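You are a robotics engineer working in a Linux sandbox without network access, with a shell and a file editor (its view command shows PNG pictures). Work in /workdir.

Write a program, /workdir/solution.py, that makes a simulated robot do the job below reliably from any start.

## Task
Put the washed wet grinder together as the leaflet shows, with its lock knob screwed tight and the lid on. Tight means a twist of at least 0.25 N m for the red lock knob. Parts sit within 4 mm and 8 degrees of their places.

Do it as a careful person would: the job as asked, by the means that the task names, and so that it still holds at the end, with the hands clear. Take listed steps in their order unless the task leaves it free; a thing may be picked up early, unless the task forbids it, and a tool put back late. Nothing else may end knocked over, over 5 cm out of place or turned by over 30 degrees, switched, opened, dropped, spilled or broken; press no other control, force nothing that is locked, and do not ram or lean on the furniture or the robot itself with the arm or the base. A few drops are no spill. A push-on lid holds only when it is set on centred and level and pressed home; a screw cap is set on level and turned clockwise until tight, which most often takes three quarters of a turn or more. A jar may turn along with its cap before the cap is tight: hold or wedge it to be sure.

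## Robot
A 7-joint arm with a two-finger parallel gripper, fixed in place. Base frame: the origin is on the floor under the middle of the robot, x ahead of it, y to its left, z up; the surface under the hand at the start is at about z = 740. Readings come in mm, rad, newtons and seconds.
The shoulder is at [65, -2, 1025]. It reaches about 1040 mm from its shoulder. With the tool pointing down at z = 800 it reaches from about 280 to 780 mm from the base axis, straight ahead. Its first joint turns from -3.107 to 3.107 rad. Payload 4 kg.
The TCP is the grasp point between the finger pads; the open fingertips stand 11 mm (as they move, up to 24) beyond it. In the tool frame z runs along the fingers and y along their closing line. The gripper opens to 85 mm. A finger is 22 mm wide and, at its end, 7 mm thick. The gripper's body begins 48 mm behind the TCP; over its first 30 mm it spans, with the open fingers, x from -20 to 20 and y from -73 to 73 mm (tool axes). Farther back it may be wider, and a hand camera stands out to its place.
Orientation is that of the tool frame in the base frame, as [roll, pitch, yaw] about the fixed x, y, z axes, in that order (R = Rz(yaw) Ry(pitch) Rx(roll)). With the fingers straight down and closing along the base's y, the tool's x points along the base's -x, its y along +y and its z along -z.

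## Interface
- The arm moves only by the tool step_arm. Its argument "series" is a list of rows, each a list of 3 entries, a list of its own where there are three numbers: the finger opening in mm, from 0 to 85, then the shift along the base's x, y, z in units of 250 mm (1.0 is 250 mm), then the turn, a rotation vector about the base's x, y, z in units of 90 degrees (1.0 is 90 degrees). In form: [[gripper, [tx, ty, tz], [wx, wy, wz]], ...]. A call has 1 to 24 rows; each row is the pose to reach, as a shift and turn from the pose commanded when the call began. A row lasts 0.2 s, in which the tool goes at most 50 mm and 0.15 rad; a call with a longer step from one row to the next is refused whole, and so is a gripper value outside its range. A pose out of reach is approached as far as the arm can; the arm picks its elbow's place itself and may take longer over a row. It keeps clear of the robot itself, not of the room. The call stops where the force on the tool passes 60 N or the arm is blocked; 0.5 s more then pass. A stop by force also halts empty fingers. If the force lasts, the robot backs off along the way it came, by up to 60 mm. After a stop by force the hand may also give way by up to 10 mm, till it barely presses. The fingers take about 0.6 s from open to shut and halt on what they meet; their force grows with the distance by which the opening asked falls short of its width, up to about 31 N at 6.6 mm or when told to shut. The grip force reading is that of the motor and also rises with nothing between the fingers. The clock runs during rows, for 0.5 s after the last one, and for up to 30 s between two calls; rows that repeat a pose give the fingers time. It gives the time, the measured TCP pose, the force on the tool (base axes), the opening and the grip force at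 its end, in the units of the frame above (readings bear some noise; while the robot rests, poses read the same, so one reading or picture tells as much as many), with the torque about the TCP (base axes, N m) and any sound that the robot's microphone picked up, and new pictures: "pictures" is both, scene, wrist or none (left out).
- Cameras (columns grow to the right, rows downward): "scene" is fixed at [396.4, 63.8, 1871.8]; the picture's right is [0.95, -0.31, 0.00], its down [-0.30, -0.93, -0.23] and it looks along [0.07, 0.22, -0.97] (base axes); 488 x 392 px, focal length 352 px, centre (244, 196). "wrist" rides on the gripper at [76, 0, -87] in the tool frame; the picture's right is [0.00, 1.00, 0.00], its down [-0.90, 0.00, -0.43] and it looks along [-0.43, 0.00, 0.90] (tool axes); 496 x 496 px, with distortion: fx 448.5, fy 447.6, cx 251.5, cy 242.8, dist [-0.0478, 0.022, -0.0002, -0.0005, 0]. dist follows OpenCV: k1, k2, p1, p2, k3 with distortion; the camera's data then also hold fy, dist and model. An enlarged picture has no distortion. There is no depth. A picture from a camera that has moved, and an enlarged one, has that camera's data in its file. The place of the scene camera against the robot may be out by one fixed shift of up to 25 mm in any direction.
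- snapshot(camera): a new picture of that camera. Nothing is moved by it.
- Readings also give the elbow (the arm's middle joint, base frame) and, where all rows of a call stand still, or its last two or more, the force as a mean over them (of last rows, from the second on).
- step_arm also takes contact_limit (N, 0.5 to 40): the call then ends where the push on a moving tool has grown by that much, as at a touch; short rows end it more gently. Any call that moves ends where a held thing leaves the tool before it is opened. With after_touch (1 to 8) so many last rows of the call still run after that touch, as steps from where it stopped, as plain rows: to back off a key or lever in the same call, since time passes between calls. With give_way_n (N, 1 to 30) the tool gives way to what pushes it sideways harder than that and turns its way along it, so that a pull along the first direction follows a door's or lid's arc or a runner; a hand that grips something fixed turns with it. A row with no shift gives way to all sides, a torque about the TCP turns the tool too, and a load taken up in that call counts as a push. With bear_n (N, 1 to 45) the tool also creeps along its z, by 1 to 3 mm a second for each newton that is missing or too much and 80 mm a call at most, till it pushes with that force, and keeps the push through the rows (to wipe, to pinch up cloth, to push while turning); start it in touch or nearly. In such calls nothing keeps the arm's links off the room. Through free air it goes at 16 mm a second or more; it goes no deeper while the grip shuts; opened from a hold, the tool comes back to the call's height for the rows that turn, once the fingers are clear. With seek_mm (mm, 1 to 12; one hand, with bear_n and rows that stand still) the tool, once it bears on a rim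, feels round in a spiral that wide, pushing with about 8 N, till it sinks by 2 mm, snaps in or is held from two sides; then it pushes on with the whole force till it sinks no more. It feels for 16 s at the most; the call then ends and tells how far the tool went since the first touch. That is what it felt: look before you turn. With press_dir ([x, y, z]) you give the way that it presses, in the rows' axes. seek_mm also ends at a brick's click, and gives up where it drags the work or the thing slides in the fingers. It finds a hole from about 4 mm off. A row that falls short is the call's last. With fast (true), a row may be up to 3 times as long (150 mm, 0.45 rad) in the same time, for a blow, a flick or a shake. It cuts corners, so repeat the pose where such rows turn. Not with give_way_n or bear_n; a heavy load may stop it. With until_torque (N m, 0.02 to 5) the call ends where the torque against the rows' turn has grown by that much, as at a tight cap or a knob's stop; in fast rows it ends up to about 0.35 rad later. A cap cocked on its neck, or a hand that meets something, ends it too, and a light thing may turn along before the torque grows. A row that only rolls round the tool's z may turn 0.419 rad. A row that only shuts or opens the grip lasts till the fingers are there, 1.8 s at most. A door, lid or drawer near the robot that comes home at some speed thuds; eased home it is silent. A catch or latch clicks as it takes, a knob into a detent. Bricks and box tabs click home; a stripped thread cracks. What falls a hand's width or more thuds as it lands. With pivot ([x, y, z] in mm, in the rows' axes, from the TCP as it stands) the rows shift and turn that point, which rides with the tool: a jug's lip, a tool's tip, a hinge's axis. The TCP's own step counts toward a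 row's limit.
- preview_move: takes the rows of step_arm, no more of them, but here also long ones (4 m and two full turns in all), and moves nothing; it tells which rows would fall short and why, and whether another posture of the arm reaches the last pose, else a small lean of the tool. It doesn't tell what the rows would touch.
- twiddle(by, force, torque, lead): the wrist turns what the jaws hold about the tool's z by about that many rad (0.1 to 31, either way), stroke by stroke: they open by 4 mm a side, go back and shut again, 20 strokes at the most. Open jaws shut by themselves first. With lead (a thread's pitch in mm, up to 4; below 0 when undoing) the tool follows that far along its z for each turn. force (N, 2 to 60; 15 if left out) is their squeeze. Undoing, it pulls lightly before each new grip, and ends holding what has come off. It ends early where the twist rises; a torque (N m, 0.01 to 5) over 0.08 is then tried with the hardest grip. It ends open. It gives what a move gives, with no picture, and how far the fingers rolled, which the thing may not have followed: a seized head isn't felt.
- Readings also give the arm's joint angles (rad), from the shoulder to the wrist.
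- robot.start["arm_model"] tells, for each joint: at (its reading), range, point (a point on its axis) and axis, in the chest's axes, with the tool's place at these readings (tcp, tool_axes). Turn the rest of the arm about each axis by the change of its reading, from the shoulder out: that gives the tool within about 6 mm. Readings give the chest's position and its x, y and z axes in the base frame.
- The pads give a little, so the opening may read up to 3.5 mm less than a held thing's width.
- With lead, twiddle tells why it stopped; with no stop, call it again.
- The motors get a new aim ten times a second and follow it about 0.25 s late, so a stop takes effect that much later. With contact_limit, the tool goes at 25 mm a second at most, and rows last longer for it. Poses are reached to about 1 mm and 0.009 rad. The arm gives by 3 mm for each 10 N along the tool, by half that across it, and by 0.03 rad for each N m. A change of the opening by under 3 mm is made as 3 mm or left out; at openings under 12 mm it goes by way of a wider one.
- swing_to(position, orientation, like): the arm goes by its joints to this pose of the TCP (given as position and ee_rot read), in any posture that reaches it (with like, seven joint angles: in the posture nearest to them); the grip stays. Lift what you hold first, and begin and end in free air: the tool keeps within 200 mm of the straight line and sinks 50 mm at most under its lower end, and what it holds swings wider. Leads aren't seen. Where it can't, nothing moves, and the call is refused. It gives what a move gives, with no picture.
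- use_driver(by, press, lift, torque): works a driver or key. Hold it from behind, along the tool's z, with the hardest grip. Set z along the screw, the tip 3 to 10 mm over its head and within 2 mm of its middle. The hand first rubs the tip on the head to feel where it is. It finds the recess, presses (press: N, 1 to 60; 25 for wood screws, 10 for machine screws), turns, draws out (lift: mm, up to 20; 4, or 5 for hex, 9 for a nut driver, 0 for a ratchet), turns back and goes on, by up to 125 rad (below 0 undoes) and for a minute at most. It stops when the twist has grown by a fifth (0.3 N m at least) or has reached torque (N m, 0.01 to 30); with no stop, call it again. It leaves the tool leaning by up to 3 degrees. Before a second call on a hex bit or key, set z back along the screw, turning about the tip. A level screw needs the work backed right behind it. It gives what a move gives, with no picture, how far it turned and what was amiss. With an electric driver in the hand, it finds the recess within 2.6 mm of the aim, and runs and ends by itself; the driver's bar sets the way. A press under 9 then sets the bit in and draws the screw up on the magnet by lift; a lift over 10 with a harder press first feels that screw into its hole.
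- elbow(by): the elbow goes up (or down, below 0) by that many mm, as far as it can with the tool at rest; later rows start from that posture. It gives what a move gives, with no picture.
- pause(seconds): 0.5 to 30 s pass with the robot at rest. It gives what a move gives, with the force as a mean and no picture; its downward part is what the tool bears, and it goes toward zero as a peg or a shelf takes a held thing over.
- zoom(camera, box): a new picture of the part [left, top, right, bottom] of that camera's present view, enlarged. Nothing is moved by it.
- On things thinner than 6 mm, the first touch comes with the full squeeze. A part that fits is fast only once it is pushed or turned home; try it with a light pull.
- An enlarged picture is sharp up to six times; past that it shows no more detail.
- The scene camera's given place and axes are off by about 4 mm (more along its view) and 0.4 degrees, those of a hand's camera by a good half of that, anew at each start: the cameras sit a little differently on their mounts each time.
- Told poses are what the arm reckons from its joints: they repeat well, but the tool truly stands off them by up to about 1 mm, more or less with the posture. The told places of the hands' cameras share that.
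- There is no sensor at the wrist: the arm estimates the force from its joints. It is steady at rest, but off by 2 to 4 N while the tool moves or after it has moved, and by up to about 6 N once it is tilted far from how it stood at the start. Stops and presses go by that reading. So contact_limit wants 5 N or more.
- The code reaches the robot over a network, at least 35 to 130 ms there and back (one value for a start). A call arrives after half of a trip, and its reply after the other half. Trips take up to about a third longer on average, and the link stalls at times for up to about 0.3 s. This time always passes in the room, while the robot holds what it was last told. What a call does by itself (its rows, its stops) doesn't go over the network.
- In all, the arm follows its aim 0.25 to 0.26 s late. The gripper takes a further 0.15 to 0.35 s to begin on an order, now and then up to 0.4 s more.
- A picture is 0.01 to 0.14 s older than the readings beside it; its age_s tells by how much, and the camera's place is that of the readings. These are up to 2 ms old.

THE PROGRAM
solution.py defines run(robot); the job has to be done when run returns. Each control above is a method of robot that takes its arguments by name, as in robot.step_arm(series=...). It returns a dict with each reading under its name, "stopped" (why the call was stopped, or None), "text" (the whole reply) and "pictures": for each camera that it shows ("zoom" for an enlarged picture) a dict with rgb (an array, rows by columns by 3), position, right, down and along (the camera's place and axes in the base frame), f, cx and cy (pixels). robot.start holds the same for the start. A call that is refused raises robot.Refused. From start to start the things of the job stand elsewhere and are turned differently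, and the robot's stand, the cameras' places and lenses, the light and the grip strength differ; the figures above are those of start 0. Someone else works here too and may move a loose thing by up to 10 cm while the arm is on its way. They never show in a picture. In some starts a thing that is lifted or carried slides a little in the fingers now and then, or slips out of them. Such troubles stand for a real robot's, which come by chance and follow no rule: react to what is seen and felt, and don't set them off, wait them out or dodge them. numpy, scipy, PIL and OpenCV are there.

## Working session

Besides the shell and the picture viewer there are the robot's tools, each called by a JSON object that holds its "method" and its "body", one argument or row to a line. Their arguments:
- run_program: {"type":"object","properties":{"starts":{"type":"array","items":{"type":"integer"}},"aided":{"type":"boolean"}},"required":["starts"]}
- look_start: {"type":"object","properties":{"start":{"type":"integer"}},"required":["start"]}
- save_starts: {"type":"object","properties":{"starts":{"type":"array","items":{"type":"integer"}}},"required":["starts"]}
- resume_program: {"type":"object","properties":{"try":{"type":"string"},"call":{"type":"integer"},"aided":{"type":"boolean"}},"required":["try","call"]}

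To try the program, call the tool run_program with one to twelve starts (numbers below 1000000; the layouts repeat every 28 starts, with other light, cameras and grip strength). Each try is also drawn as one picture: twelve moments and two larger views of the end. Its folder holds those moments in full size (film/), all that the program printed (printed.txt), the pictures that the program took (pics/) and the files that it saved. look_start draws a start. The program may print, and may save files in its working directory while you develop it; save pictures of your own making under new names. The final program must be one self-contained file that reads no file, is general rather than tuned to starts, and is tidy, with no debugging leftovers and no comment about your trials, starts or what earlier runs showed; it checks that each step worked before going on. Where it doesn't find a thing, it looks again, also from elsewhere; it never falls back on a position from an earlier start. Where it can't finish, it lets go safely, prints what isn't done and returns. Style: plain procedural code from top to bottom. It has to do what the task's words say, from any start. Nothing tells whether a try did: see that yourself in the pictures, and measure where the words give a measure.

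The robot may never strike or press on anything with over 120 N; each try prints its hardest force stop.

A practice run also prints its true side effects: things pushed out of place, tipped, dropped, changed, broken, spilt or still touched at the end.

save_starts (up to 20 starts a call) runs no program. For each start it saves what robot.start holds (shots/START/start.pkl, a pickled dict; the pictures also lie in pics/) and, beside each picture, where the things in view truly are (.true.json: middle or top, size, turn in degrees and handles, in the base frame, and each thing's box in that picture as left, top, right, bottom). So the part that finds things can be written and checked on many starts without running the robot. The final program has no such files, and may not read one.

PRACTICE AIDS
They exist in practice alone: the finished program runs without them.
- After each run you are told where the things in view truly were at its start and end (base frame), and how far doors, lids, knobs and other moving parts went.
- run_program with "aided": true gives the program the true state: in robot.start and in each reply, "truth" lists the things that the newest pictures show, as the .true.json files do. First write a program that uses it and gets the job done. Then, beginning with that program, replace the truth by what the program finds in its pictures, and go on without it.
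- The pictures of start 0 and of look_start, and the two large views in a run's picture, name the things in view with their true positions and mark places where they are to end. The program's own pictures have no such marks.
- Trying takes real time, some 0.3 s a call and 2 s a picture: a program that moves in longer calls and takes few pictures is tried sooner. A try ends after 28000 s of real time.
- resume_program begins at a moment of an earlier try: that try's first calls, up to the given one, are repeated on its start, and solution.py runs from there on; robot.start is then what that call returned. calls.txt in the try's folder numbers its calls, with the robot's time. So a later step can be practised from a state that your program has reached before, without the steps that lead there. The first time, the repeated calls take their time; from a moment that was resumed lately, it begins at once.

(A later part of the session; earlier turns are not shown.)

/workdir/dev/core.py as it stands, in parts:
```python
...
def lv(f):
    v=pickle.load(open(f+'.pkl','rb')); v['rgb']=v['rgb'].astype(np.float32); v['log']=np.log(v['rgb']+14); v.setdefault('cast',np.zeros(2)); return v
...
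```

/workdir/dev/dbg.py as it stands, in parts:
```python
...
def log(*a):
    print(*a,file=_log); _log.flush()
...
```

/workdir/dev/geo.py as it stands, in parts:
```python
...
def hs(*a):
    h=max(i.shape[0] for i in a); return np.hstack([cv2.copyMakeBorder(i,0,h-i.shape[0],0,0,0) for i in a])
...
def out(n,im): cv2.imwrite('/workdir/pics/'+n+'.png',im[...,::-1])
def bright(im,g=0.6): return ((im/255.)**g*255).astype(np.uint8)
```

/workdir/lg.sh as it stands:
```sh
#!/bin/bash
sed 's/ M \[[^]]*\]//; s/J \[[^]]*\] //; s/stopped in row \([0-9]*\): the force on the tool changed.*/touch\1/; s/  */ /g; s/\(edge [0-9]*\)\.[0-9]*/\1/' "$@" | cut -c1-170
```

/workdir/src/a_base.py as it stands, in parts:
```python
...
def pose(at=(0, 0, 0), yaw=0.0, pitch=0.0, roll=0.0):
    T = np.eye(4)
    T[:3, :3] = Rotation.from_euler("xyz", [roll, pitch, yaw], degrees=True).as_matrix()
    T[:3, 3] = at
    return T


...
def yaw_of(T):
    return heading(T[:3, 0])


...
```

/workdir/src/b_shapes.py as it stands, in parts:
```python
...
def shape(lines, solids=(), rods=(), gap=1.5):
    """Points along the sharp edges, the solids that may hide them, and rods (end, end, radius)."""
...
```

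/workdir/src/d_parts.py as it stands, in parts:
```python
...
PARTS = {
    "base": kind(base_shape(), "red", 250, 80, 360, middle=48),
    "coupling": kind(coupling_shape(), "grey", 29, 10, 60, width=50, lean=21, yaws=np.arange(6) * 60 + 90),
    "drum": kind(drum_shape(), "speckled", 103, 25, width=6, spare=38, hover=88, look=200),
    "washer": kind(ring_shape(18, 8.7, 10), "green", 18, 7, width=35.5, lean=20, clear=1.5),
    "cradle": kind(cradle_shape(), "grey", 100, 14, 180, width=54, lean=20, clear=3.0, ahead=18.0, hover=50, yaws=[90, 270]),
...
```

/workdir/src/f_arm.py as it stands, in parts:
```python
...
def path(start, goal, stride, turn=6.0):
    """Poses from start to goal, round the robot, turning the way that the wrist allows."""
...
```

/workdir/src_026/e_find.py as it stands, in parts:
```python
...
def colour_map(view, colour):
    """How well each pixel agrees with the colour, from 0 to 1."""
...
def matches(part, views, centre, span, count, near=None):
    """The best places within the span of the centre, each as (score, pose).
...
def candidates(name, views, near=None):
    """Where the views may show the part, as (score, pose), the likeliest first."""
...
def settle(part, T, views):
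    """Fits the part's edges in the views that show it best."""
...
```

{"method": "run_program", "body": {
  "starts": [105,109,111,115,116,117,118,119],
  "aided": true
}}

```text
start 105: the program ran to its end; ended at 906 s after 428 calls; force stops 0; side effects: none; picture: runs/033_start105/film.png
truly, at the start (base frame, mm): grinder base middle [449.0, -271.0, 859.0], turned -126.0 degrees; black drive coupling middle [170.0, -402.0, 751.0], turned -135.0 degrees; grinder drum middle [695.0, 34.0, 806.0], turned -136.0 degrees; green washer middle [121.0, -451.0, 749.0], turned -135.0 degrees; roller cradle middle [337.0, -666.0, 761.0], turned -135.0 degrees; black sleeve middle [234.0, -458.0, 754.0], turned -135.0 degrees; coil spring middle [188.0, -504.0, 755.0], turned -135.0 degrees; brass collar middle [104.0, -632.0, 748.0], turned -135.0 degrees; clear drum lid middle [864.0, -142.0, 783.0], turned -136.0 degrees; roller stone middle [291.0, -543.0, 784.0], turned -135.0 degrees; orange wiper middle [90.0, -512.0, 777.0], turned -135.0 degrees; roller stone middle [207.0, -628.0, 784.0], turned -135.0 degrees; orange wiper middle [41.0, -562.0, 777.0], turned -135.0 degrees; red lock knob middle [183.0, -708.0, 756.0], turned -135.0 degrees
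truly, at the end (base frame, mm): grinder base middle [449.0, -271.0, 859.0], turned -126.0 degrees; grinder drum middle [477.0, -231.0, 889.0], turned 170.0 degrees; green washer middle [477.0, -232.0, 878.0], turned -87.0 degrees; roller cradle middle [476.0, -232.0, 900.0], turned -122.0 degrees; black sleeve middle [476.0, -232.0, 927.0], turned 170.0 degrees; clear drum lid middle [478.0, -232.0, 985.0], turned -154.0 degrees; roller stone middle [504.0, -187.0, 894.0], turned 57.0 degrees; orange wiper middle [413.0, -192.0, 891.0], turned 58.0 degrees; roller stone middle [447.0, -278.0, 894.0], turned -124.0 degrees; orange wiper middle [540.0, -272.0, 891.0], turned -122.0 degrees; red lock knob middle [477.0, -232.0, 980.0], turned -55.0 degrees
The grinder is put together, with its knob tight and its lid on.

start 109: the program ran to its end; ended at 872 s after 414 calls; force stops 0; side effects: none; picture: runs/033_start109/film.png
truly, at the start (base frame, mm): grinder base middle [535.0, 44.0, 859.0], turned -81.0 degrees; black drive coupling middle [382.0, -264.0, 751.0], turned -91.0 degrees; grinder drum middle [444.0, 390.0, 806.0], turned -88.0 degrees; green washer middle [381.0, -334.0, 749.0], turned -91.0 degrees; roller cradle middle [686.0, -338.0, 761.0], turned -91.0 degrees; black sleeve middle [467.0, -260.0, 754.0], turned -91.0 degrees; coil spring middle [466.0, -325.0, 755.0], turned -91.0 degrees; brass collar middle [494.0, -475.0, 748.0], turned -91.0 degrees; clear drum lid middle [688.0, 397.0, 783.0], turned -88.0 degrees; roller stone middle [567.0, -281.0, 784.0], turned -91.0 degrees; orange wiper middle [401.0, -399.0, 777.0], turned -91.0 degrees; roller stone middle [566.0, -401.0, 784.0], turned -91.0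 degrees; orange wiper middle [400.0, -469.0, 777.0], turned -91.0 degrees; red lock knob middle [604.0, -475.0, 756.0], turned -91.0 degrees
truly, at the end (base frame, mm): grinder base middle [535.0, 44.0, 859.0], turned -81.0 degrees; grinder drum middle [528.0, 92.0, 889.0], turned -144.0 degrees; green washer middle [528.0, 92.0, 878.0], turned -30.0 degrees; roller cradle middle [527.0, 91.0, 900.0], turned -78.0 degrees; black sleeve middle [527.0, 91.0, 927.0], turned -139.0 degrees; clear drum lid middle [529.0, 92.0, 985.0], turned -109.0 degrees; roller stone middle [515.0, 145.0, 894.0], turned 101.0 degrees; orange wiper middle [454.0, 76.0, 891.0], turned 102.0 degrees; roller stone middle [538.0, 37.0, 894.0], turned -79.0 degrees; orange wiper middle [601.0, 106.0, 891.0], turned -78.0 degrees; red lock knob middle [528.0, 91.0, 980.0], turned -10.0 degrees
The grinder is put together, with its knob tight and its lid on.

start 111: the program ran to its end; ended at 956 s after 471 calls; force stops 0; side effects: none; picture: runs/033_start111/film.png
truly, at the start (base frame, mm): grinder base middle [429.0, 314.0, 859.0], turned -35.0 degrees; black drive coupling middle [530.0, 14.0, 751.0], turned -45.0 degrees; grinder drum middle [84.0, 526.0, 806.0], turned -46.0 degrees; green washer middle [580.0, -35.0, 749.0], turned -45.0 degrees; roller cradle middle [795.0, 180.0, 761.0], turned -45.0 degrees; black sleeve middle [587.0, 78.0, 754.0], turned -45.0 degrees; coil spring middle [633.0, 32.0, 755.0], turned -45.0 degrees; brass collar middle [760.0, -53.0, 748.0], turned -45.0 degrees; clear drum lid middle [261.0, 694.0, 783.0], turned -46.0 degrees; roller stone middle [672.0, 135.0, 784.0], turned -45.0 degrees; orange wiper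 middle [641.0, -66.0, 777.0], turned -45.0 degrees; roller stone middle [757.0, 50.0, 784.0], turned -45.0 degrees; orange wiper middle [690.0, -116.0, 777.0], turned -45.0 degrees; red lock knob middle [837.0, 26.0, 756.0], turned -45.0 degrees
truly, at the end (base frame, mm): grinder base middle [429.0, 314.0, 859.0], turned -35.0 degrees; grinder drum middle [389.0, 342.0, 889.0], turned -96.0 degrees; green washer middle [389.0, 342.0, 878.0], turned 20.0 degrees; roller cradle middle [389.0, 341.0, 900.0], turned -34.0 degrees; black sleeve middle [390.0, 342.0, 927.0], turned -88.0 degrees; brass collar middle [389.0, 342.0, 963.0], turned 18.0 degrees; clear drum lid middle [389.0, 342.0, 985.0], turned -74.0 degrees; roller stone middle [434.0, 312.0, 894.0], turned -34.0 degrees; orange wiper middle [347.0, 279.0, 891.0], turned 146.0 degrees; roller stone middle [345.0, 370.0, 894.0], turned 146.0 degrees; orange wiper middle [431.0, 404.0, 891.0], turned -34.0 degrees; red lock knob middle [389.0, 341.0, 980.0], turned 36.0 degrees
The grinder is put together, with its knob tight and its lid on.

start 115: the program ran to its end; ended at 938 s after 463 calls; force stops 0; side effects: none; picture: runs/033_start115/film.png
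truly, at the start (base frame, mm): grinder base middle [648.0, 27.0, 859.0], turned -86.0 degrees; black drive coupling middle [485.0, -265.0, 751.0], turned -90.0 degrees; grinder drum middle [548.0, 413.0, 806.0], turned -92.0 degrees; green washer middle [485.0, -335.0, 749.0], turned -90.0 degrees; roller cradle middle [790.0, -335.0, 761.0], turned -90.0 degrees; black sleeve middle [570.0, -260.0, 754.0], turned -90.0 degrees; coil spring middle [570.0, -325.0, 755.0], turned -90.0 degrees; brass collar middle [600.0, -475.0, 748.0], turned -90.0 degrees; clear drum lid middle [792.0, 404.0, 783.0], turned -92.0 degrees; roller stone middle [671.0, -280.0, 784.0], turned -90.0 degrees; orange wiper middle [506.0, -400.0, 777.0], turned -90.0 degrees; roller stone middle [671.0, -400.0, 784.0], turned -90.0 degrees; orange wiper middle [506.0, -470.0, 777.0], turned -90.0 degrees; red lock knob middle [710.0, -473.0, 756.0], turned -90.0 degrees
truly, at the end (base frame, mm): grinder base middle [648.0, 27.0, 859.0], turned -86.0 degrees; grinder drum middle [644.0, 76.0, 889.0], turned -140.0 degrees; roller cradle middle [644.0, 76.0, 900.0], turned -87.0 degrees; black sleeve middle [644.0, 75.0, 927.0], turned -149.0 degrees; clear drum lid middle [644.0, 75.0, 985.0], turned -113.0 degrees; roller stone middle [642.0, 129.0, 894.0], turned 94.0 degrees; orange wiper middle [719.0, 79.0, 891.0], turned -87.0 degrees; roller stone middle [647.0, 20.0, 894.0], turned -86.0 degrees; orange wiper middle [569.0, 72.0, 891.0], turned 93.0 degrees; red lock knob middle [644.0, 75.0, 980.0], turned -17.0 degrees
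The wiper, attempt 1: it would not go in.
The grinder is put together, with its knob tight and its lid on.

start 116: the program ran to its end; ended at 1053 s after 548 calls; force stops 0; side effects: none; picture: runs/033_start116/film.png
truly, at the start (base frame, mm): grinder base middle [415.0, 495.0, 859.0], turned -35.0 degrees; black drive coupling middle [495.0, 207.0, 751.0], turned -47.0 degrees; grinder drum middle [89.0, 687.0, 806.0], turned -44.0 degrees; green washer middle [543.0, 156.0, 749.0], turned -47.0 degrees; roller cradle middle [765.0, 366.0, 761.0], turned -47.0 degrees; black sleeve middle [553.0, 269.0, 754.0], turned -47.0 degrees; coil spring middle [598.0, 222.0, 755.0], turned -47.0 degrees; brass collar middle [723.0, 134.0, 748.0], turned -47.0 degrees; clear drum lid middle [259.0, 862.0, 783.0], turned -44.0 degrees; roller stone middle [640.0, 324.0, 784.0], turned -47.0 degrees; orange wiper middle [603.0, 123.0, 777.0], turned -47.0 degrees; roller stone middle [723.0, 236.0, 784.0], turned -47.0 degrees; orange wiper middle [651.0, 72.0, 777.0], turned -47.0 degrees; red lock knob middle [801.0, 211.0, 756.0], turned -47.0 degrees
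truly, at the end (base frame, mm): grinder base middle [415.0, 495.0, 859.0], turned -35.0 degrees; grinder drum middle [376.0, 523.0, 889.0], turned -91.0 degrees; roller cradle middle [375.0, 521.0, 900.0], turned -35.0 degrees; black sleeve middle [376.0, 521.0, 927.0], turned -107.0 degrees; clear drum lid middle [376.0, 522.0, 985.0], turned -62.0 degrees; roller stone middle [330.0, 552.0, 894.0], turned 145.0 degrees; orange wiper middle [332.0, 460.0, 891.0], turned 145.0 degrees; roller stone middle [419.0, 490.0, 894.0], turned -35.0 degrees; orange wiper middle [418.0, 583.0, 891.0], turned -35.0 degrees; red lock knob middle [375.0, 522.0, 980.0], turned 34.0 degrees
The knob, attempt 1: it would not go in.
The knob, attempt 2: it would not go in.
The grinder is put together, with its knob tight and its lid on.

start 117: the program ran to its end; ended at 921 s after 450 calls; force stops 0; side effects: none; picture: runs/033_start117/film.png
truly, at the start (base frame, mm): grinder base middle [291.0, 475.0, 859.0], turned -35.0 degrees; black drive coupling middle [389.0, 156.0, 751.0], turned -45.0 degrees; grinder drum middle [-53.0, 665.0, 806.0], turned -48.0 degrees; green washer middle [438.0, 106.0, 749.0], turned -45.0 degrees; roller cradle middle [654.0, 322.0, 761.0], turned -45.0 degrees; black sleeve middle [445.0, 219.0, 754.0], turned -45.0 degrees; coil spring middle [491.0, 173.0, 755.0], turned -45.0 degrees; brass collar middle [619.0, 88.0, 748.0], turned -45.0 degrees; clear drum lid middle [128.0, 829.0, 783.0], turned -48.0 degrees; roller stone middle [531.0, 276.0, 784.0], turned -45.0 degrees; orange wiper middle [499.0, 75.0, 777.0], turned -45.0 degrees; roller stone middle [616.0, 191.0, 784.0], turned -45.0 degrees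; orange wiper middle [549.0, 25.0, 777.0], turned -45.0 degrees; red lock knob middle [695.0, 168.0, 756.0], turned -45.0 degrees; blue tray middle [576.0, 202.0, 762.0], turned -45.0 degrees
truly, at the end (base frame, mm): grinder base middle [291.0, 475.0, 859.0], turned -35.0 degrees; grinder drum middle [251.0, 502.0, 889.0], turned -96.0 degrees; green washer middle [252.0, 502.0, 878.0], turned -8.0 degrees; roller cradle middle [252.0, 502.0, 900.0], turned -34.0 degrees; clear drum lid middle [246.0, 499.0, 988.0], turned -58.0 degrees; roller stone middle [207.0, 532.0, 894.0], turned 145.0 degrees; orange wiper middle [294.0, 564.0, 891.0], turned -34.0 degrees; roller stone middle [296.0, 472.0, 894.0], turned -35.0 degrees; orange wiper middle [210.0, 440.0, 891.0], turned 146.0 degrees; red lock knob middle [252.0, 503.0, 980.0], turned 25.0 degrees
The lid, attempt 1: it is not seen in its place.
The grinder is put together, with its knob tight and its lid on.

start 118: the program ran to its end; ended at 868 s after 428 calls; force stops 0; side effects: none; picture: runs/033_start118/film.png
truly, at the start (base frame, mm): grinder base middle [299.0, 419.0, 859.0], turned -33.0 degrees; black drive coupling middle [438.0, 139.0, 751.0], turned -47.0 degrees; grinder drum middle [-18.0, 644.0, 806.0], turned -46.0 degrees; green washer middle [486.0, 87.0, 749.0], turned -47.0 degrees; roller cradle middle [708.0, 296.0, 761.0], turned -47.0 degrees; black sleeve middle [496.0, 200.0, 754.0], turned -47.0 degrees; coil spring middle [541.0, 153.0, 755.0], turned -47.0 degrees; brass collar middle [665.0, 64.0, 748.0], turned -47.0 degrees; clear drum lid middle [157.0, 813.0, 783.0], turned -46.0 degrees; roller stone middle [583.0, 255.0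, 784.0], turned -47.0 degrees; orange wiper middle [545.0, 54.0, 777.0], turned -47.0 degrees; roller stone middle [665.0, 167.0, 784.0], turned -47.0 degrees; orange wiper middle [593.0, 3.0, 777.0], turned -47.0 degrees; red lock knob middle [744.0, 141.0, 756.0], turned -47.0 degrees; blue tray middle [626.0, 178.0, 762.0], turned -47.0 degrees
truly, at the end (base frame, mm): grinder base middle [299.0, 419.0, 859.0], turned -33.0 degrees; grinder drum middle [259.0, 446.0, 889.0], turned -94.0 degrees; green washer middle [259.0, 445.0, 878.0], turned -2.0 degrees; roller cradle middle [258.0, 445.0, 900.0], turned -32.0 degrees; black sleeve middle [258.0, 445.0, 927.0], turned -105.0 degrees; clear drum lid middle [258.0, 446.0, 985.0], turned -63.0 degrees; roller stone middle [303.0, 416.0, 894.0], turned -33.0 degrees; orange wiper middle [218.0, 381.0, 891.0], turned 148.0 degrees; roller stone middle [213.0, 473.0, 894.0], turned 148.0 degrees; orange wiper middle [298.0, 508.0, 891.0], turned -32.0 degrees; red lock knob middle [259.0, 445.0, 980.0], turned 37.0 degrees
The grinder is put together, with its knob tight and its lid on.

start 119: the program ran to its end; ended at 931 s after 444 calls; force stops 0; side effects: none; picture: runs/033_start119/film.png
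truly, at the start (base frame, mm): grinder base middle [406.0, -313.0, 859.0], turned -154.0 degrees; black drive coupling middle [125.0, -437.0, 751.0], turned -134.0 degrees; grinder drum middle [641.0, 24.0, 806.0], turned -134.0 degrees; green washer middle [77.0, -487.0, 749.0], turned -134.0 degrees; roller cradle middle [298.0, -698.0, 761.0], turned -134.0 degrees; black sleeve middle [190.0, -492.0, 754.0], turned -134.0 degrees; coil spring middle [145.0, -539.0, 755.0], turned -134.0 degrees; brass collar middle [63.0, -668.0, 748.0], turned -134.0 degrees; clear drum lid middle [816.0, -145.0, 783.0], turned -134.0 degrees; roller stone middle [249.0, -575.0, 784.0], turned -134.0 degrees; orange wiper middle [47.0, -549.0, 777.0], turned -134.0 degrees; roller stone middle [166.0, -662.0, 784.0], turned -134.0 degrees; orange wiper middle [-1.0, -599.0, 777.0], turned -134.0 degrees; red lock knob middle [144.0, -742.0, 756.0], turned -134.0 degrees
truly, at the end (base frame, mm): grinder base middle [406.0, -312.0, 859.0], turned -154.0 degrees; grinder drum middle [450.0, -291.0, 889.0], turned -157.0 degrees; green washer middle [449.0, -291.0, 878.0], turned -110.0 degrees; roller cradle middle [449.0, -291.0, 900.0], turned -152.0 degrees; black sleeve middle [449.0, -292.0, 927.0], turned 147.0 degrees; brass collar middle [449.0, -292.0, 963.0], turned -108.0 degrees; clear drum lid middle [449.0, -291.0, 985.0], turned -151.0 degrees; roller stone middle [495.0, -265.0, 894.0], turned 28.0 degrees; orange wiper middle [413.0, -225.0, 891.0], turned 28.0 degrees; roller stone middle [402.0, -316.0, 894.0], turned -153.0 degrees; orange wiper middle [485.0, -357.0, 891.0], turned -152.0 degrees; red lock knob middle [449.0, -291.0, 980.0], turned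 -87.0 degrees; grinder leaflet middle [695.0, -547.0, 873.0], turned -138.0 degrees
The grinder is put together, with its knob tight and its lid on.
```

```bash
cd /workdir && cat > anom.sh <<'E'
#!/bin/bash
# anomalies per step
for d in runs/$1_start*; do echo -n "${d#runs/}: "; awk '/^==/{step=$2} /CAUGHT/{c[step" "$2]++} /SLID|MOVED|SEARCH|MISHAP|ELBOW|STOP|MISS|UNFINISHED/{k=step" "$1; c[k]++} /^calibrate/{cal=cal" "substr($NF,1,4)} END{printf "cal%s;", cal; for(k in c) printf " %s x%d;", k, c[k]; print ""}' $d/log.txt; done
E
chmod +x anom.sh; ./anom.sh 033; echo; sed -n '/== lid/,$p' runs/033_start117/log.txt | ./lg.sh; echo; sed -n '/== knob/,/== lid/p' runs/033_start116/log.txt | grep -v "cand" | awk '!/CAUGHT/ || n++%4==0' | ./lg.sh | head -50
```

```text
033_start105: cal 0.92; knob SEARCH x2; coupling SLID x1; drum 882 x1; wiper 922 x1; knob MOVED x2; spring 979 x1;
033_start109: cal 0.93; cradle 916 x1;
033_start111: cal 0.94; stone SLID x1; cradle SLID x1; cradle 916 x7; drum 882 x8; spring 979 x5;
033_start115: cal 0.95; lid SLID x1; wiper SLID x1; coupling SLID x1; wiper 921 x13; wiper MISHAP x1;
033_start116: cal 0.88; drum 881 x1; knob 977 x26; wiper 921 x7; knob SLID x1; knob MISHAP x2; sleeve SLID x1;
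033_start117: cal 0.89; lid MISHAP x1; stone SLID x1; wiper SLID x1; wiper 921 x7; wiper 922 x1; spring SLID x1;
033_start118: cal 0.95; stone SLID x1; cradle 916 x5; knob 979 x1; sleeve SLID x1;
033_start119: cal 0.91; drum tip x1; wiper SLID x1; coupling SLID x1; cradle 916 x1; drum 882 x6;

== lid 869.0
 cand lid [128.4 829.4 743.9] 0 2.06 -0.02
 fit 89 [128.3 829.8 743.7] yaw -0.0 tilt 0.1 share 0.98 moved [-0.1 0.4 -0.2 -0.1 0. 0. ]
 shut t883 [127.7, 825.3, 831.8] F [1.6, 0.3, 0.9] g 35.4 32.8 j3/7 [-10. -3.] 
 fit 90 [252.8 502.2 999.3] yaw -16.1 tilt 0.2 share 0.97 moved [ 0.5 -0.5 -0.1 -0.3 0.1 -0. ]
 fit 90 [252.3 500.6 999. ] yaw -16.1 tilt 1.5 share 0.97 moved [ 0.4 -2.1 -0.4 -1.6 0.1 0. ]
 low 949.0 t899 [247.7, 498.2, 1037.2] F [-3.3, -3.5, 7.1] g 35.7 33.3 j3/7 [-10. -3.] 
 fit 92 [250.9 502.2 945.8] yaw -34.9 tilt 2.8 share 0.55 moved [-0.8 -0.8 1.2 2.6 -1. 0. ]
 fit 92 [246.2 495.9 947.8] yaw -34.8 tilt 3.2 share 0.88 moved [-1. -8.6 3.2 -3.1 -1. 0. ]
CHECK lid share 0.88 [-1. -8.6 3.2 -3.1 -1. 0. ] colour 0.81
 fit 94 [251.3 502.7 945.1] yaw -34.9 tilt 3.3 share 0.58 moved [-0.7 -0.1 0.5 3.1 -1. 0. ]
 fit 94 [246.2 497.3 947.7] yaw -34.8 tilt 2.1 share 0.85 moved [-1.8 -7.4 3.1 -2.1 -0.4 0. ]
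CHECK lid share 0.85 [-1.8 -7.4 3.1 -2.1 -0.4 0. ] colour 0.89
MISHAP it is not seen in its place t910 [279.1, 463.3, 1148.0] F [2.7, -0.5, -2.0] g 84.7 0.0 j3/7 [ -8. -15.] 
TRUE lid ([246.0, 499.0, 988.0], -58.0, 3)
 fit 96 [250.5 502.7 945.8] yaw -34.9 tilt 2.8 share 0.59 moved [-1.3 -0.6 1.2 2.7 -0.6 0. ]
 fit 96 [252.6 499.5 947.3] yaw -34.9 tilt 4.4 share 0.73 moved [ 2.3 -2. 2.7 2.3 -3.8 -0. ]
CHECK lid share 0.73 [ 2.3 -2. 2.7 2.3 -3.8 -0. ] colour 0.82
TRUE lid ([246.0, 499.0, 988.0], -58.0, 3)

== knob 620.1
 fit 81 [802.7 209.8 743.7] yaw 13.5 tilt 0.1 share 0.97 moved [-0.2 -0.1 -0.2 0. -0.1 0.2]
 shut t635 [798.7, 208.6, 775.6] F [-0.8, -2.9, 2.0] g 43.5 41.4 j3/7 [-17. -8.] 
 shaft 82 [376.3 521.5 977.2] share 0.51
 fit 84 [377.7 472.4 991.6] yaw 54.9 tilt 0.2 share 0.56 moved [-0.8 -1.2 -0.2 0. -0.1 -0.5]
 fit 84 [379.6 475. 995.9] yaw 55.5 tilt 5.4 share 0.67 moved [ 2.4 -1.3 4.1 -4.2 3.6 0.3]
SLID [ 2.4 -1.3 4.1 -4.2 3.6 0.3]
 CAUGHT 977 [ 0 -1] [ 0.2 -0.9] z 984.0 [0.5, -0.9, 1.7]
 CAUGHT 977 [1 0] [ 0.2 -0.9] z 984.1 [-2.3, 0.0, 1.2]
 CAUGHT 977 [-1 -2] [ 0.2 -0.9] z 983.7 [0.3, 0.4, 0.6]
 CAUGHT 977 [1 1] [ 0.2 -0.9] z 982.5 [0.4, -0.3, 0.1]
MISHAP it would not go in t693 [372.6, 515.1, 1011.5] F [-1.4, 0.8, -0.6] g 43.5 41.0 j3/7 [-31. -15.] 
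TRUE knob ([372.0, 519.0, 991.0], -7.0, 7)
 shaft 85 [376.2 521.6 977.5] share 0.54
 fit 87 [378. 473.4 992.3] yaw 56.3 tilt 0.2 share 0.64 moved [-0.6 1.2 -0. -0.1 -0. -0.4]
 fit 87 [377.9 471.8 991. ] yaw 56.1 tilt 1.8 share 0.63 moved [-2. 0.3 -1.3 -0.2 1.6 -0.5]
 CAUGHT 977 [ 2 -2] [ 1.3 -1.2] z 983.7 [-2.1, 0.5, 2.1]
 CAUGHT 977 [ 0 -2] [ 1.3 -1.2] z 983.6 [-0.9, 1.1, 0.4]
 CAUGHT 977 [ 3 -2] [ 1.3 -1.2] z 983.3 [0.2, 0.9, 0.5]
MISHAP it would not go in t746 [373.5, 511.2, 1012.8] F [-1.2, 1.0, -1.2] g 43.5 40.9 j3/7 [-30. -13.] 
TRUE knob ([373.0, 515.0, 993.0], -6.0, 7)
 low 750.3 t755 [796.5, 206.0, 777.7] F [-1.4, 1.0, 1.2] g 43.5 40.9 j3/7 [-18. -2.] touch6
BASE None
 fit 91 [800.1 209.8 743.5] yaw 19.1 tilt 0.1 share 0.97 moved [ 0.1 -0.1 -0.2 0. -0.1 0.3]
 shut t784 [796.4, 208.0, 776.1] F [-1.2, 1.0, 1.4] g 43.5 41.8 j3/7 [-18. -1.] 
 shaft 92 [376.4 521.6 977.4] share 0.48
 fit 94 [377.8 472.6 993. ] yaw 54.9 tilt 0.3 share 0.89 moved [-0.1 -0.2 -0.1 0.1 -0.1 -0.3]
 fit 94 [377.8 472.6 993.1] yaw 54.9 tilt 0.4 share 0.90 moved [-0. -0.2 -0.1 0.1 -0.2 -0.3]
 low 974.2 t800 [373.9, 518.6, 1006.8] F [3.3, 0.9, 5.6] g 43.5 41.5 j3/7 [-29. -17.] 
 fit 96 [375.6 521.1 973. ] yaw 54.5 tilt 2.4 share 0.58 moved [-0.6 0.6 -0.2 1.3 2. -0.4]
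 fit 96 [377.6 521.6 974.9] yaw 55.0 tilt 0.1 share 0.69 moved [ 1. -0.8 1.7 -0.1 -0.1 0.1]
CHECK knob share 0.58 [-0.6 0.6 -0.2 1.3 2. -0.4] colour 0.81
TRUE knob ([375.0, 522.0, 987.0], -5.0, 0)
 twiddle t876 [376.4, 521.3, 1001.2] F [1.3, -0.7, 0.8] g 64.4 0.0 j3/7 [ 18. -157.] 16.406
 twiddle t951 [376.2, 521.6, 999.6] F [-0.7, -0.8, 0.8] g 64.8 0.1 j3/7 [ 21. -156.] 16.406
 twiddle t998 [376.4, 521.7, 997.2] F [0.6, 1.4, 0.8] g 65.2 0.0 j3/7 [-10. -16.] the twist at the wrist rose to the torque asked for 4.049
 twiddle t1013 [376.7, 520.2, 995.3] F [0.4, 0.8, 0.4] g 64.0 0.0 j3/7 [-22. 44.] the twist at the wrist rose to the torque asked for 0.0
TRUE knob ([375.0, 522.0, 980.0], 34.0, 0)
== lid 1014.6
```

```bash
cd /workdir && for d in runs/033_start*; do awk -v s=${d##*start} '/^==/{step=$2} /^  fit/{a=b; b=$0} /^SLID/{sub(/.*share/,"",a); n=$0; x=b; sub(/.*share/,"",x); split(b,w," "); print s, step, "v"w[2], a, "->", x}' $d/log.txt; done | ./lg.sh; echo; for s in 115 116 117; do echo "-- $s"; sed -n '/== wiper/,/== sleeve/p' runs/033_start$s/log.txt | grep -v "cand\|shut" | awk '!/CAUGHT/ || n++%6==0' | ./lg.sh | cut -c1-125 | grep -B5 -A3 CAUGHT| head -24; done; grep -h " low 9[45][0-9]" runs/033*/log.txt | grep "g 3[45]" | ./lg.sh
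```

```text
105 coupling v12 0.79 moved [-0.5 -0.5 -0.4 0.1 -0.1 -0. ] -> 0.95 moved [ 0. -0.1 -1.3 1.2 -2. -0.1]
111 cradle v31 0.48 moved [ 0.1 1.7 0. 0.1 0. -0.3] -> 0.59 moved [ 0.7 1.3 -1.8 0.6 -0.7 -0. ]
111 stone v42 0.49 moved [ 2.2 2. -0.5 0. 0.2 -0.6] -> 0.84 moved [ 0.6 0.1 -4.6 -0.2 -0.3 0. ]
115 coupling v12 0.57 moved [ 0.3 -0.3 -0.3 0.3 -0.1 -0. ] -> 0.97 moved [-0.1 0.1 -5.2 2. 0.6 -0.2]
115 wiper v49 0.71 moved [ 0.9 -0.1 -0.2 -0. 0. -0.2] -> 0.88 moved [-0.2 -0. -4.3 0.5 -0. 0.1]
115 lid v92 0.56 moved [ 0.9 1.3 0.1 -0.1 0.1 -0. ] -> 0.93 moved [-1.3 -1. -5.8 -2. 2. 0. ]
116 sleeve v63 0.42 moved [-2.8 -1.7 0.2 0.1 -0.1 0. ] -> 0.95 moved [ 0.1 -0.4 6. -0.1 -0.7 -0. ]
116 knob v84 0.56 moved [-0.8 -1.2 -0.2 0. -0.1 -0.5] -> 0.67 moved [ 2.4 -1.3 4.1 -4.2 3.6 0.3]
117 stone v36 0.81 moved [-3.4 -0.2 -1. 0. -0.9 0.1] -> 0.91 moved [-3.2 -0.1 -1.4 -0.4 -2.1 -0.2]
117 wiper v56 0.76 moved [-1.3 -0. 0.1 0. 0. -0.3] -> 0.94 moved [-4.9 0.1 0.5 0. -0.1 -0.5]
117 spring v71 0.78 moved [-0.5 -1.4 0.2 0.1 -0. 0. ] -> 0.88 moved [ 3.3 0.8 7.4 0.6 -1.3 -0. ]
118 stone v36 0.51 moved [ 2.5 1.9 -0. -0. -0. 0. ] -> 0.86 moved [ 0.3 0.2 -3.7 -0.2 0.4 0. ]
118 sleeve v64 0.64 moved [-0.6 -0.2 0.5 0.2 -0.2 0. ] -> 0.94 moved [ 0.3 0.3 2.5 0.1 0.2 -0. ]
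119 coupling v19 0.82 moved [-0. 0.3 -0.6 0.1 -0.1 -0.1] -> 0.96 moved [ 0.7 0.7 -1.7 1.5 -2.5 -0. ]
119 wiper v56 0.65 moved [ 1.7 -0.4 -0.2 0.5 0.1 -0. ] -> 0.78 moved [-0.2 -1.2 -1.9 0.4 1.6 1.5]

-- 115
== wiper 402.6
 fit 55 [ 488.5 -469.3 782.2] yaw -0.2 tilt 0.0 share 0.90 moved [ 0.2 -0.1 0.2 -0. -0. 0. ]
 fit 56 [ 593.5 59.9 1004.8] yaw -175.5 tilt 0.3 share 0.80 moved [-1.3 0. -0.1 0. -0. -0. ]
 fit 56 [ 594.5 59.9 1005. ] yaw -175.5 tilt 2.5 share 0.87 moved [-2.3 0.1 0. 0.3 -2.2 0. ]
 fit 57 [643.1 75.5 883.8] yaw -85.6 tilt 0.1 share 0.79 moved [-0.2 -0.7 -0.1 0.3 0.2 -0. ]
 CAUGHT 921 [-1 1] [-0.7 0.7] z 910.7 [3.3, 1.1, 1.3]
 CAUGHT 921 [-2 0] [-0.7 0.7] z 918.8 [4.7, 1.2, 0.2]
 CAUGHT 921 [1 0] [-0.7 0.7] z 910.9 [-0.1, 2.4, 1.3]
MISHAP it would not go in t517 [575.5, 69.7, 955.9] F [1.0, 1.9, -1.5] g 8.0 43.7 j3/7 [-55. -30.] 
TRUE wiper ([719.0, 79.0, 891.0], -87.0, 4) ([567.0, 69.0, 916.0], 94.0, 3)
 fit 58 [ 591. 59.7 1004.6] yaw -175.2 tilt 0.3 share 0.84 moved [ 0.1 -0.2 0. 0. -0.1 -0. ]
-- 116
== wiper 351.2
 fit 47 [639.4 59.5 781.7] yaw 43.4 tilt 0.1 share 0.84 moved [-0.1 -0.4 -0. 0.1 -0. 0.1]
 fit 48 [ 384.4 550.6 1004.8] yaw 56.4 tilt 0.0 share 0.86 moved [-0.5 -1. 0.2 0.2 0. 0.1]
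 fit 48 [ 385.5 550.2 1005.4] yaw 58.0 tilt 0.3 share 0.78 moved [-0.2 -2.1 0.8 0.4 0.3 1.7]
 fit 49 [376.9 522.5 884.1] yaw -33.8 tilt 0.2 share 0.72 moved [ 0.5 0.7 -0.1 -0.1 0. 0.1]
 CAUGHT 921 [0 0] [-0.3 -0.5] z 909.4 [0.8, -1.4, -0.4]
 CAUGHT 921 [0 1] [-0.3 -0.5] z 909.3 [-0.4, 0.0, 1.6]
 low 895.8 t442 [413.1, 576.0, 928.9] F [-1.6, -1.4, 5.2] g 8.0 42.1 j3/7 [-12. -6.] 
 fit 51 [409.4 570.4 897.1] yaw 57.3 tilt 1.6 share 0.39 moved [-0.5 -0.5 -0.4 0.8 1.2 1.1]
 fit 51 [408.8 565.8 887.7] yaw 56.2 tilt 0.9 share 0.50 moved [-4.6 -2.4 -9.8 0.9 0.3 -0. ]
-- 117
== wiper 356.8
 fit 48 [487.3 62.8 782.2] yaw 45.0 tilt 0.0 share 0.85 moved [ 0. -0. 0.1 -0. 0. 0.1]
 fit 49 [ 272.8 553.8 1006.3] yaw 56.1 tilt 0.4 share 0.92 moved [ 0.1 -0.2 -0.1 0.1 -0.1 0.6]
 fit 49 [ 272.7 553.6 1005.6] yaw 56.2 tilt 0.5 share 0.86 moved [-0.2 -0.2 -0.8 0.1 -0.3 0.8]
 fit 50 [252.6 503.2 884.3] yaw -34.2 tilt 0.1 share 0.74 moved [ 0.4 0.2 -0. -0. 0. 0.1]
 CAUGHT 922 [1 0] [ 0.7 -0.2] z 909.4 [0.0, -1.3, 1.9]
 low 896.2 t412 [288.3, 557.7, 929.8] F [0.1, -0.8, 4.0] g 8.2 32.2 j3/7 [-47. -33.] 
 fit 52 [283.6 549.6 895.4] yaw 55.6 tilt 0.5 share 0.42 moved [-2.6 0.4 -2.4 0. 0.6 -0.2]
 fit 52 [284.3 550.3 895.7] yaw 56.3 tilt 3.0 share 0.48 moved [-1.6 0.2 -2.1 0. 3.1 0.5]
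--
 fit 55 [537. 13.9 782.2] yaw 44.6 tilt 0.0 share 0.88 moved [-0.1 -0. 0.1 0. -0. -0.4]
 fit 56 [ 233.2 453.3 1005.4] yaw -124.3 tilt 0.3 share 0.76 moved [-1.3 -0. 0.1 0. 0. -0.3]
 fit 56 [ 235.2 456.1 1005.8] yaw -124.6 tilt 0.3 share 0.94 moved [-4.9 0.1 0.5 0. -0.1 -0.5]
SLID [-4.9 0.1 0.5 0. -0.1 -0.5]
 fit 57 [252. 502.1 884.1] yaw -33.7 tilt 0.4 share 0.78 moved [ 0.1 -1.3 -0.1 0.3 0.2 0.5]
 CAUGHT 921 [ 0 -1] [-1.1 -1.5] z 911.6 [-0.3, -0.1, 0.0]
 low 897.2 t507 [213.7, 446.1, 929.0] F [0.0, 2.7, 5.6] g 8.2 32.4 j3/7 [-51. -43.] 
 fit 59 [218.9 452.6 896.9] yaw -124.5 tilt 3.9 share 0.58 moved [ 1. -0.1 -0.4 0.1 3.5 -0.7]
 fit 59 [219.4 452.9 896.1] yaw -124.8 tilt 2.0 share 0.50 moved [ 0.5 0.2 -1.2 0.3 1.6 -1. ]
 low 945.0 t897 [473.8, -230.9, 1032.4] F [-2.6, 1.6, 8.2] g 35.6 24.5 j3/7 [36. 10.] 
 low 946.8 t864 [530.5, 92.1, 1034.5] F [-1.4, 1.4, 5.5] g 35.6 23.7 j3/7 [28. 10.] 
 low 945.9 t947 [391.1, 345.4, 1031.1] F [-2.9, -2.7, 8.9] g 35.6 23.7 j3/7 [44. 17.] 
 low 945.0 t929 [635.9, 74.3, 1038.2] F [0.9, 1.9, 5.7] g 34.0 38.7 j3/7 [-3. -1.] 
 low 945.5 t1044 [372.6, 515.0, 1034.2] F [-0.9, 0.9, 10.4] g 35.1 41.4 j3/7 [-14. -7.] 
 low 949.0 t899 [247.7, 498.2, 1037.2] F [-3.3, -3.5, 7.1] g 35.7 33.3 j3/7 [-10. -3.] 
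 low 945.1 t860 [256.8, 442.1, 1033.8] F [-1.3, -1.5, 9.7] g 35.2 39.5 j3/7 [12. 4.] 
 low 943.6 t921 [449.3, -292.0, 1031.7] F [1.3, -0.8, 0.9] g 35.6 24.2 j3/7 [44. 17.] touch4
```

```bash
cd /workdir && for s in 111 119; do echo "-- $s"; sed -n '/== drum/,/== washer/p' runs/033_start$s/log.txt | sed -n '/wall/,/ low/p' | ./lg.sh | cut -c1-125; done; for s in 111 118; do echo "-- $s";  sed -n '/== cradle/,/== stone/p' runs/033_start$s/log.txt | sed -n '/shaft/,/ low/p' | ./lg.sh | cut -c1-125; done;  sed -n '/== spring/,/== collar/p' runs/033_start111/log.txt | sed -n '/shaft/,/ low/p' | ./lg.sh | cut -c1-125; sed -n '/== knob/,/shut/p' runs/033_start105/log.txt | ./lg.sh | cut -c1-125
```

```text
-- 111
 wall 17 share 0.89 moved [ 1.2 -10. -1.5 -2.4 -0.4 -0. ]
 over [ 388. 328.8 1053.2] 17.0 t135 [335.7, 409.7, 1104.7] F [-0.9, -1.3, -18.2] g 8.0 23.3 j3/7 [-68. -34.] 
TRUE drum ([389.0, 330.0, 1054.0], -98.0, 18)
 in [389.5 340.9 971.6] 0.3 t142 [333.2, 432.2, 992.2] F [2.2, -2.6, -18.4] g 12.8 21.1 j3/7 [-52. -52.] 
TRUE drum ([388.0, 343.0, 966.0], -99.0, 4)
 CAUGHT 882 [0 1] [0.5 0.7] z 875.1 [2.3, -3.3, -17.2]
 CAUGHT 882 [1 1] [0.5 0.7] z 873.4 [-0.1, -3.9, -16.6]
 CAUGHT 882 [0 0] [0.5 0.7] z 874.2 [1.1, -4.5, -16.2]
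 CAUGHT 882 [1 0] [0.5 0.7] z 875.3 [2.8, -4.6, -18.3]
 CAUGHT 882 [0 2] [0.5 0.7] z 873.3 [0.1, -5.6, -17.4]
 CAUGHT 882 [1 2] [0.5 0.7] z 877.5 [3.1, -6.6, -17.8]
 CAUGHT 882 [-1 1] [0.5 0.7] z 880.5 [3.0, -5.7, -15.6]
 CAUGHT 882 [2 1] [0.5 0.7] z 880.5 [-1.8, -5.1, -15.4]
TRUE drum ([390.0, 342.0, 890.0], -96.0, 1)
 low 864.5 t185 [331.6, 431.0, 927.9] F [-0.7, -3.5, -13.4] g 10.8 22.0 j3/7 [-44. -59.] touch5
-- 119
 wall 24 share 0.41 moved [ 2.9 -10.6 -0.4 -1.4 -1.3 -0. ]
 over [ 444.4 -297.5 1054.7] 18.3 t142 [476.6, -208.5, 1104.7] F [0.8, -0.2, -17.5] g 8.7 23.8 j3/7 [-84. -15.] 
TRUE drum ([435.0, -295.0, 1053.0], -160.0, 18)
 CAUGHT tip [0. 0.] z 979.7 [0.7, -1.9, -14.8]
TRUE drum ([433.0, -299.0, 1028.0], -159.0, 12)
 in [ 448.8 -291.2 971.7] 0.3 t155 [488.3, -193.4, 990.2] F [4.5, -2.3, -16.7] g 9.5 22.4 j3/7 [-69. -33.] 
TRUE drum ([448.0, -291.0, 971.0], -155.0, 4)
 CAUGHT 882 [-2 0] [-1.9 -0. ] z 913.2 [3.2, -1.1, -13.2]
 CAUGHT 882 [-1 0] [-1.9 -0. ] z 875.2 [4.4, -3.3, -12.8]
 CAUGHT 882 [-2 -1] [-1.9 -0. ] z 872.9 [4.9, -4.3, -17.4]
 CAUGHT 882 [-2 1] [-1.9 -0. ] z 880.7 [3.1, -3.2, -15.2]
 CAUGHT 882 [-3 0] [-1.9 -0. ] z 873.8 [3.1, -4.9, -15.6]
 CAUGHT 882 [-1 -1] [-1.9 -0. ] z 876.5 [1.9, -4.0, -14.5]
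TRUE drum ([449.0, -292.0, 892.0], -156.0, 2)
 low 852.0 t194 [487.2, -194.6, 924.3] F [0.4, -1.2, -13.5] g 8.1 23.3 j3/7 [-62. -34.] touch5
-- 111
 shaft 29 [388.8 341.5 979.4] share 0.75
 fit 31 [421.6 290.4 993.9] yaw 145.4 tilt 0.2 share 0.48 moved [ 0.1 1.7 0. 0.1 0. -0.3]
 fit 31 [421.4 291. 992.1] yaw 145.7 tilt 0.8 share 0.59 moved [ 0.7 1.3 -1.8 0.6 -0.7 -0. ]
SLID [ 0.7 1.3 -1.8 0.6 -0.7 -0. ]
 CAUGHT 916 [1 1] [1.2 0.8] z 938.0 [-2.9, -3.4, -1.0]
 CAUGHT 916 [2 1] [1.2 0.8] z 937.0 [-4.1, -3.9, -0.1]
 CAUGHT 916 [1 0] [1.2 0.8] z 935.8 [-2.7, -4.1, -1.2]
 CAUGHT 916 [2 0] [1.2 0.8] z 934.2 [-2.0, -3.8, -1.2]
 CAUGHT 916 [1 2] [1.2 0.8] z 934.6 [-2.9, -4.8, -0.4]
 CAUGHT 916 [0 1] [1.2 0.8] z 932.1 [-3.1, -2.8, 0.2]
 CAUGHT 916 [2 2] [1.2 0.8] z 924.5 [0.5, -0.1, -1.4]
 low 883.6 t315 [375.0, 321.0, 911.4] F [0.1, 2.1, -0.2] g 54.0 24.1 j3/7 [-46. -18.] touch10
-- 118
 shaft 29 [259.2 444. 978.7] share 0.69
 fit 31 [291.6 395.3 993.4] yaw 147.2 tilt 0.2 share 0.51 moved [-0.2 0.7 0.1 0.2 -0. -0.1]
 fit 31 [291.5 395.9 991.1] yaw 147.3 tilt 2.4 share 0.60 moved [ 0.3 0.2 -2.1 2.1 -1.2 0.1]
 CAUGHT 916 [1 1] [1. 1.2] z 946.0 [-1.4, -0.2, -1.3]
 CAUGHT 916 [1 2] [1. 1.2] z 936.5 [-2.4, -2.6, -1.3]
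 CAUGHT 916 [0 1] [1. 1.2] z 917.3 [-0.7, -0.7, 0.1]
 CAUGHT 916 [2 1] [1. 1.2] z 917.5 [-2.1, -1.2, 0.3]
 CAUGHT 916 [1 0] [1. 1.2] z 913.2 [-0.2, 4.0, -0.9]
 low 887.3 t266 [244.6, 424.3, 911.9] F [-0.1, -0.3, -0.3] g 54.1 39.4 j3/7 [-45. -52.] touch6
 shaft 69 [388.6 341.5 978.9] share 0.75
 fit 71 [399.6 307.3 994.1] yaw 52.8 tilt 0.2 share 0.86 moved [ 2.6 -0.2 -0.2 0. 0. -0. ]
 fit 71 [398.4 306. 993. ] yaw 52.8 tilt 3.8 share 0.91 moved [ 0.8 -0. -1.3 0.4 4. -0. ]
 CAUGHT 979 [0 0] [0.1 0.1] z 978.5 [-0.9, 0.5, -0.8]
 CAUGHT 979 [0 1] [0.1 0.1] z 978.6 [0.1, 0.7, -0.3]
 CAUGHT 979 [1 0] [0.1 0.1] z 978.4 [0.6, 1.2, 1.2]
 CAUGHT 979 [-1 0] [0.1 0.1] z 978.6 [-0.7, -0.3, 0.5]
 CAUGHT 979 [ 0 -1] [0.1 0.1] z 978.6 [-2.1, 0.3, 0.2]
 low 936.3 t618 [385.2, 336.7, 965.9] F [-1.8, -0.1, -0.2] g 18.4 23.8 j3/7 [-42. -8.] touch10
== knob 595.0
MOVED knob [ 180. -706.8] None
TRUE knob ([183.0, -708.0, 756.0], -135.0, 0)
SEARCH knob [ 180. -706.8 743.9]
 cand knob [ 181. -708. 744.1] -15 1.64 -0.02
MOVED knob [ 181. -708.] None
TRUE knob ([183.0, -708.0, 756.0], -135.0, 0)
SEARCH knob [ 181. -708. 744.1]
 cand knob [ 180.7 -707.9 744. ] -14 1.62 -0.00
 cand knob [ 182.5 -708.4 744.1] -14 1.74 -0.02
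 fit 88 [ 182.7 -708.7 743.9] yaw -14.8 tilt 0.1 share 0.95 moved [ 0.3 -0.2 -0.1 -0.1 0. -0.3]
 shut t631 [182.4, -709.2, 775.8] F [-1.7, -0.1, 0.6] g 43.6 24.7 j3/7 [15. 10.] 
```

```bash
cd /workdir/dev && python3 - <<'E'
from core import *
a=[lv('../runs/033_start117/v%03d'%k) for k in (90,91,93)]
b=[lv('../runs/033_start118/v%03d'%k) for k in (88,89,90,91)] if os.path.exists('../runs/033_start118/v091.pkl') else []
print(sorted(glob.glob('../runs/033_start118/v*.pkl'))[-1], sorted(glob.glob('../runs/033_start117/v*.pkl'))[-1])
for v in a: print(v['rgb'].shape,v['focal'])
out('a',hs(*[cv2.resize(bright(v['rgb'],.8),(400,400)) for v in a]))
E
ls ../runs/033_start117/film | tail -3
```

```text
../runs/033_start118/v092.pkl ../runs/033_start117/v096.pkl
(496, 496, 3) [938.3 938.3]
(496, 496, 3) [1303.1 1303.1]
(496, 496, 3) [1824.5 1824.5]
09_563s.png
10_868s.png
11_921s.png
```

```bash
cd /workdir/dev && python3 - <<'E'
from core import *
import re
a=[lv('../runs/033_start117/v%03d'%k) for k in (89,90)]+[lv('../runs/033_start105/v%03d'%k) for k in (80,83)]
out('a',hs(*[cv2.resize(bright(v['rgb'],.8),(380,380)) for v in a]))
E
ls ../runs/033_start117/ | grep -v pkl; ls ../runs/033_start117/film; grep -n "fit 7[6-9]\|fit 8" ../runs/033_start105/log.txt | cut -c1-60
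```

```text
calls.txt
film
film.png
log.txt
pics
printed.txt
solution.py
00_0s.png
01_20s.png
02_88s.png
03_110s.png
04_142s.png
05_207s.png
06_258s.png
07_363s.png
08_453s.png
09_563s.png
10_868s.png
11_921s.png
156:  fit 78 [ 432.7 -235.6  994.6] yaw 50.6 tilt 0.3 share 
157:  fit 78 [ 432.8 -235.7  994.9] yaw 50.6 tilt 0.2 share 
159:  fit 80 [ 475.8 -232.9  958.9] yaw -125.6 tilt 0.7 shar
160:  fit 80 [ 475.8 -232.9  958.9] yaw -125.6 tilt 0.7 shar
173:  fit 88 [ 182.7 -708.7  743.9] yaw -14.8 tilt 0.1 share
```

View /workdir/pics/a.png

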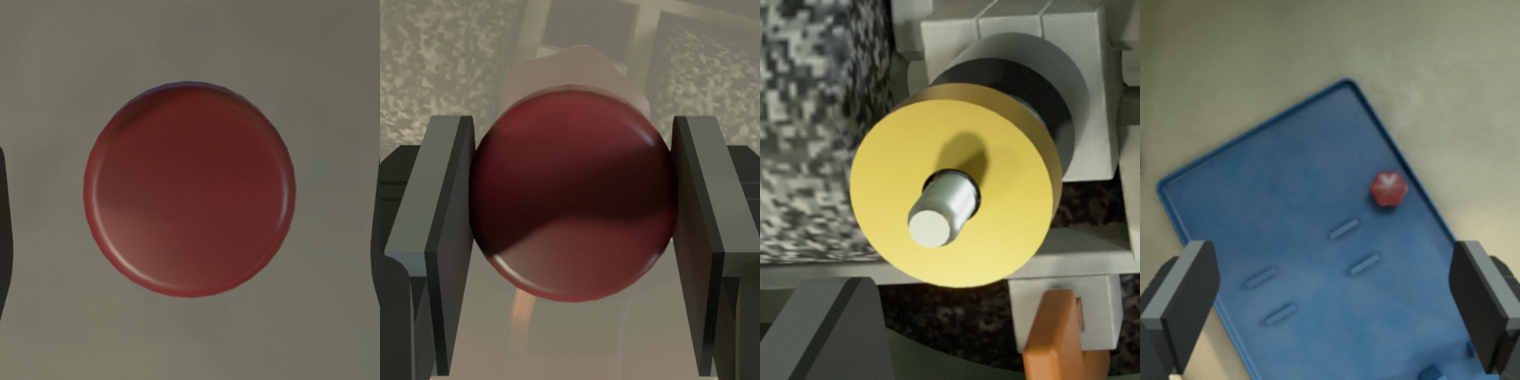

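```bash
cd /workdir/dev && python3 - <<'E'
from core import *
v=lv('../runs/033_start105/v081')
near=pose((180,-706.8,743.9),-15)
for sc,T in candidates('knob',[v],near)[:3]: print('%.2f'%sc,T[:3,3],yaw_of(T))
print(matches(PARTS['knob'],[v],near[:3,3],20,1,near)[0][0], settle(PARTS['knob'],pose((182.7,-708.7,744),-15),[v])[1], v['cast'])
from PIL import Image
f=np.array(Image.open('../runs/033_start117/film.png').convert('RGB')); print(f.shape)
h=f.shape[0]
out('a',hs(cv2.resize(bright(v['rgb'],.9),(400,400)),cv2.resize(np.uint8(255*np.dstack([colour_map(v,c) for c in ('red','orange','blue')]).clip(0,1)),(400,400)),cv2.resize(f[int(h*.62):],None,fx=400/(h-int(h*.62)),fy=400/(h-int(h*.62)))))
E
```

```text
1.28 [ 183.48 -709.6   743.89] -0.22938373541321508
0.5529558062553406 0.8792474 [ 0.04 -0.06]
(1000, 1280, 3)
```

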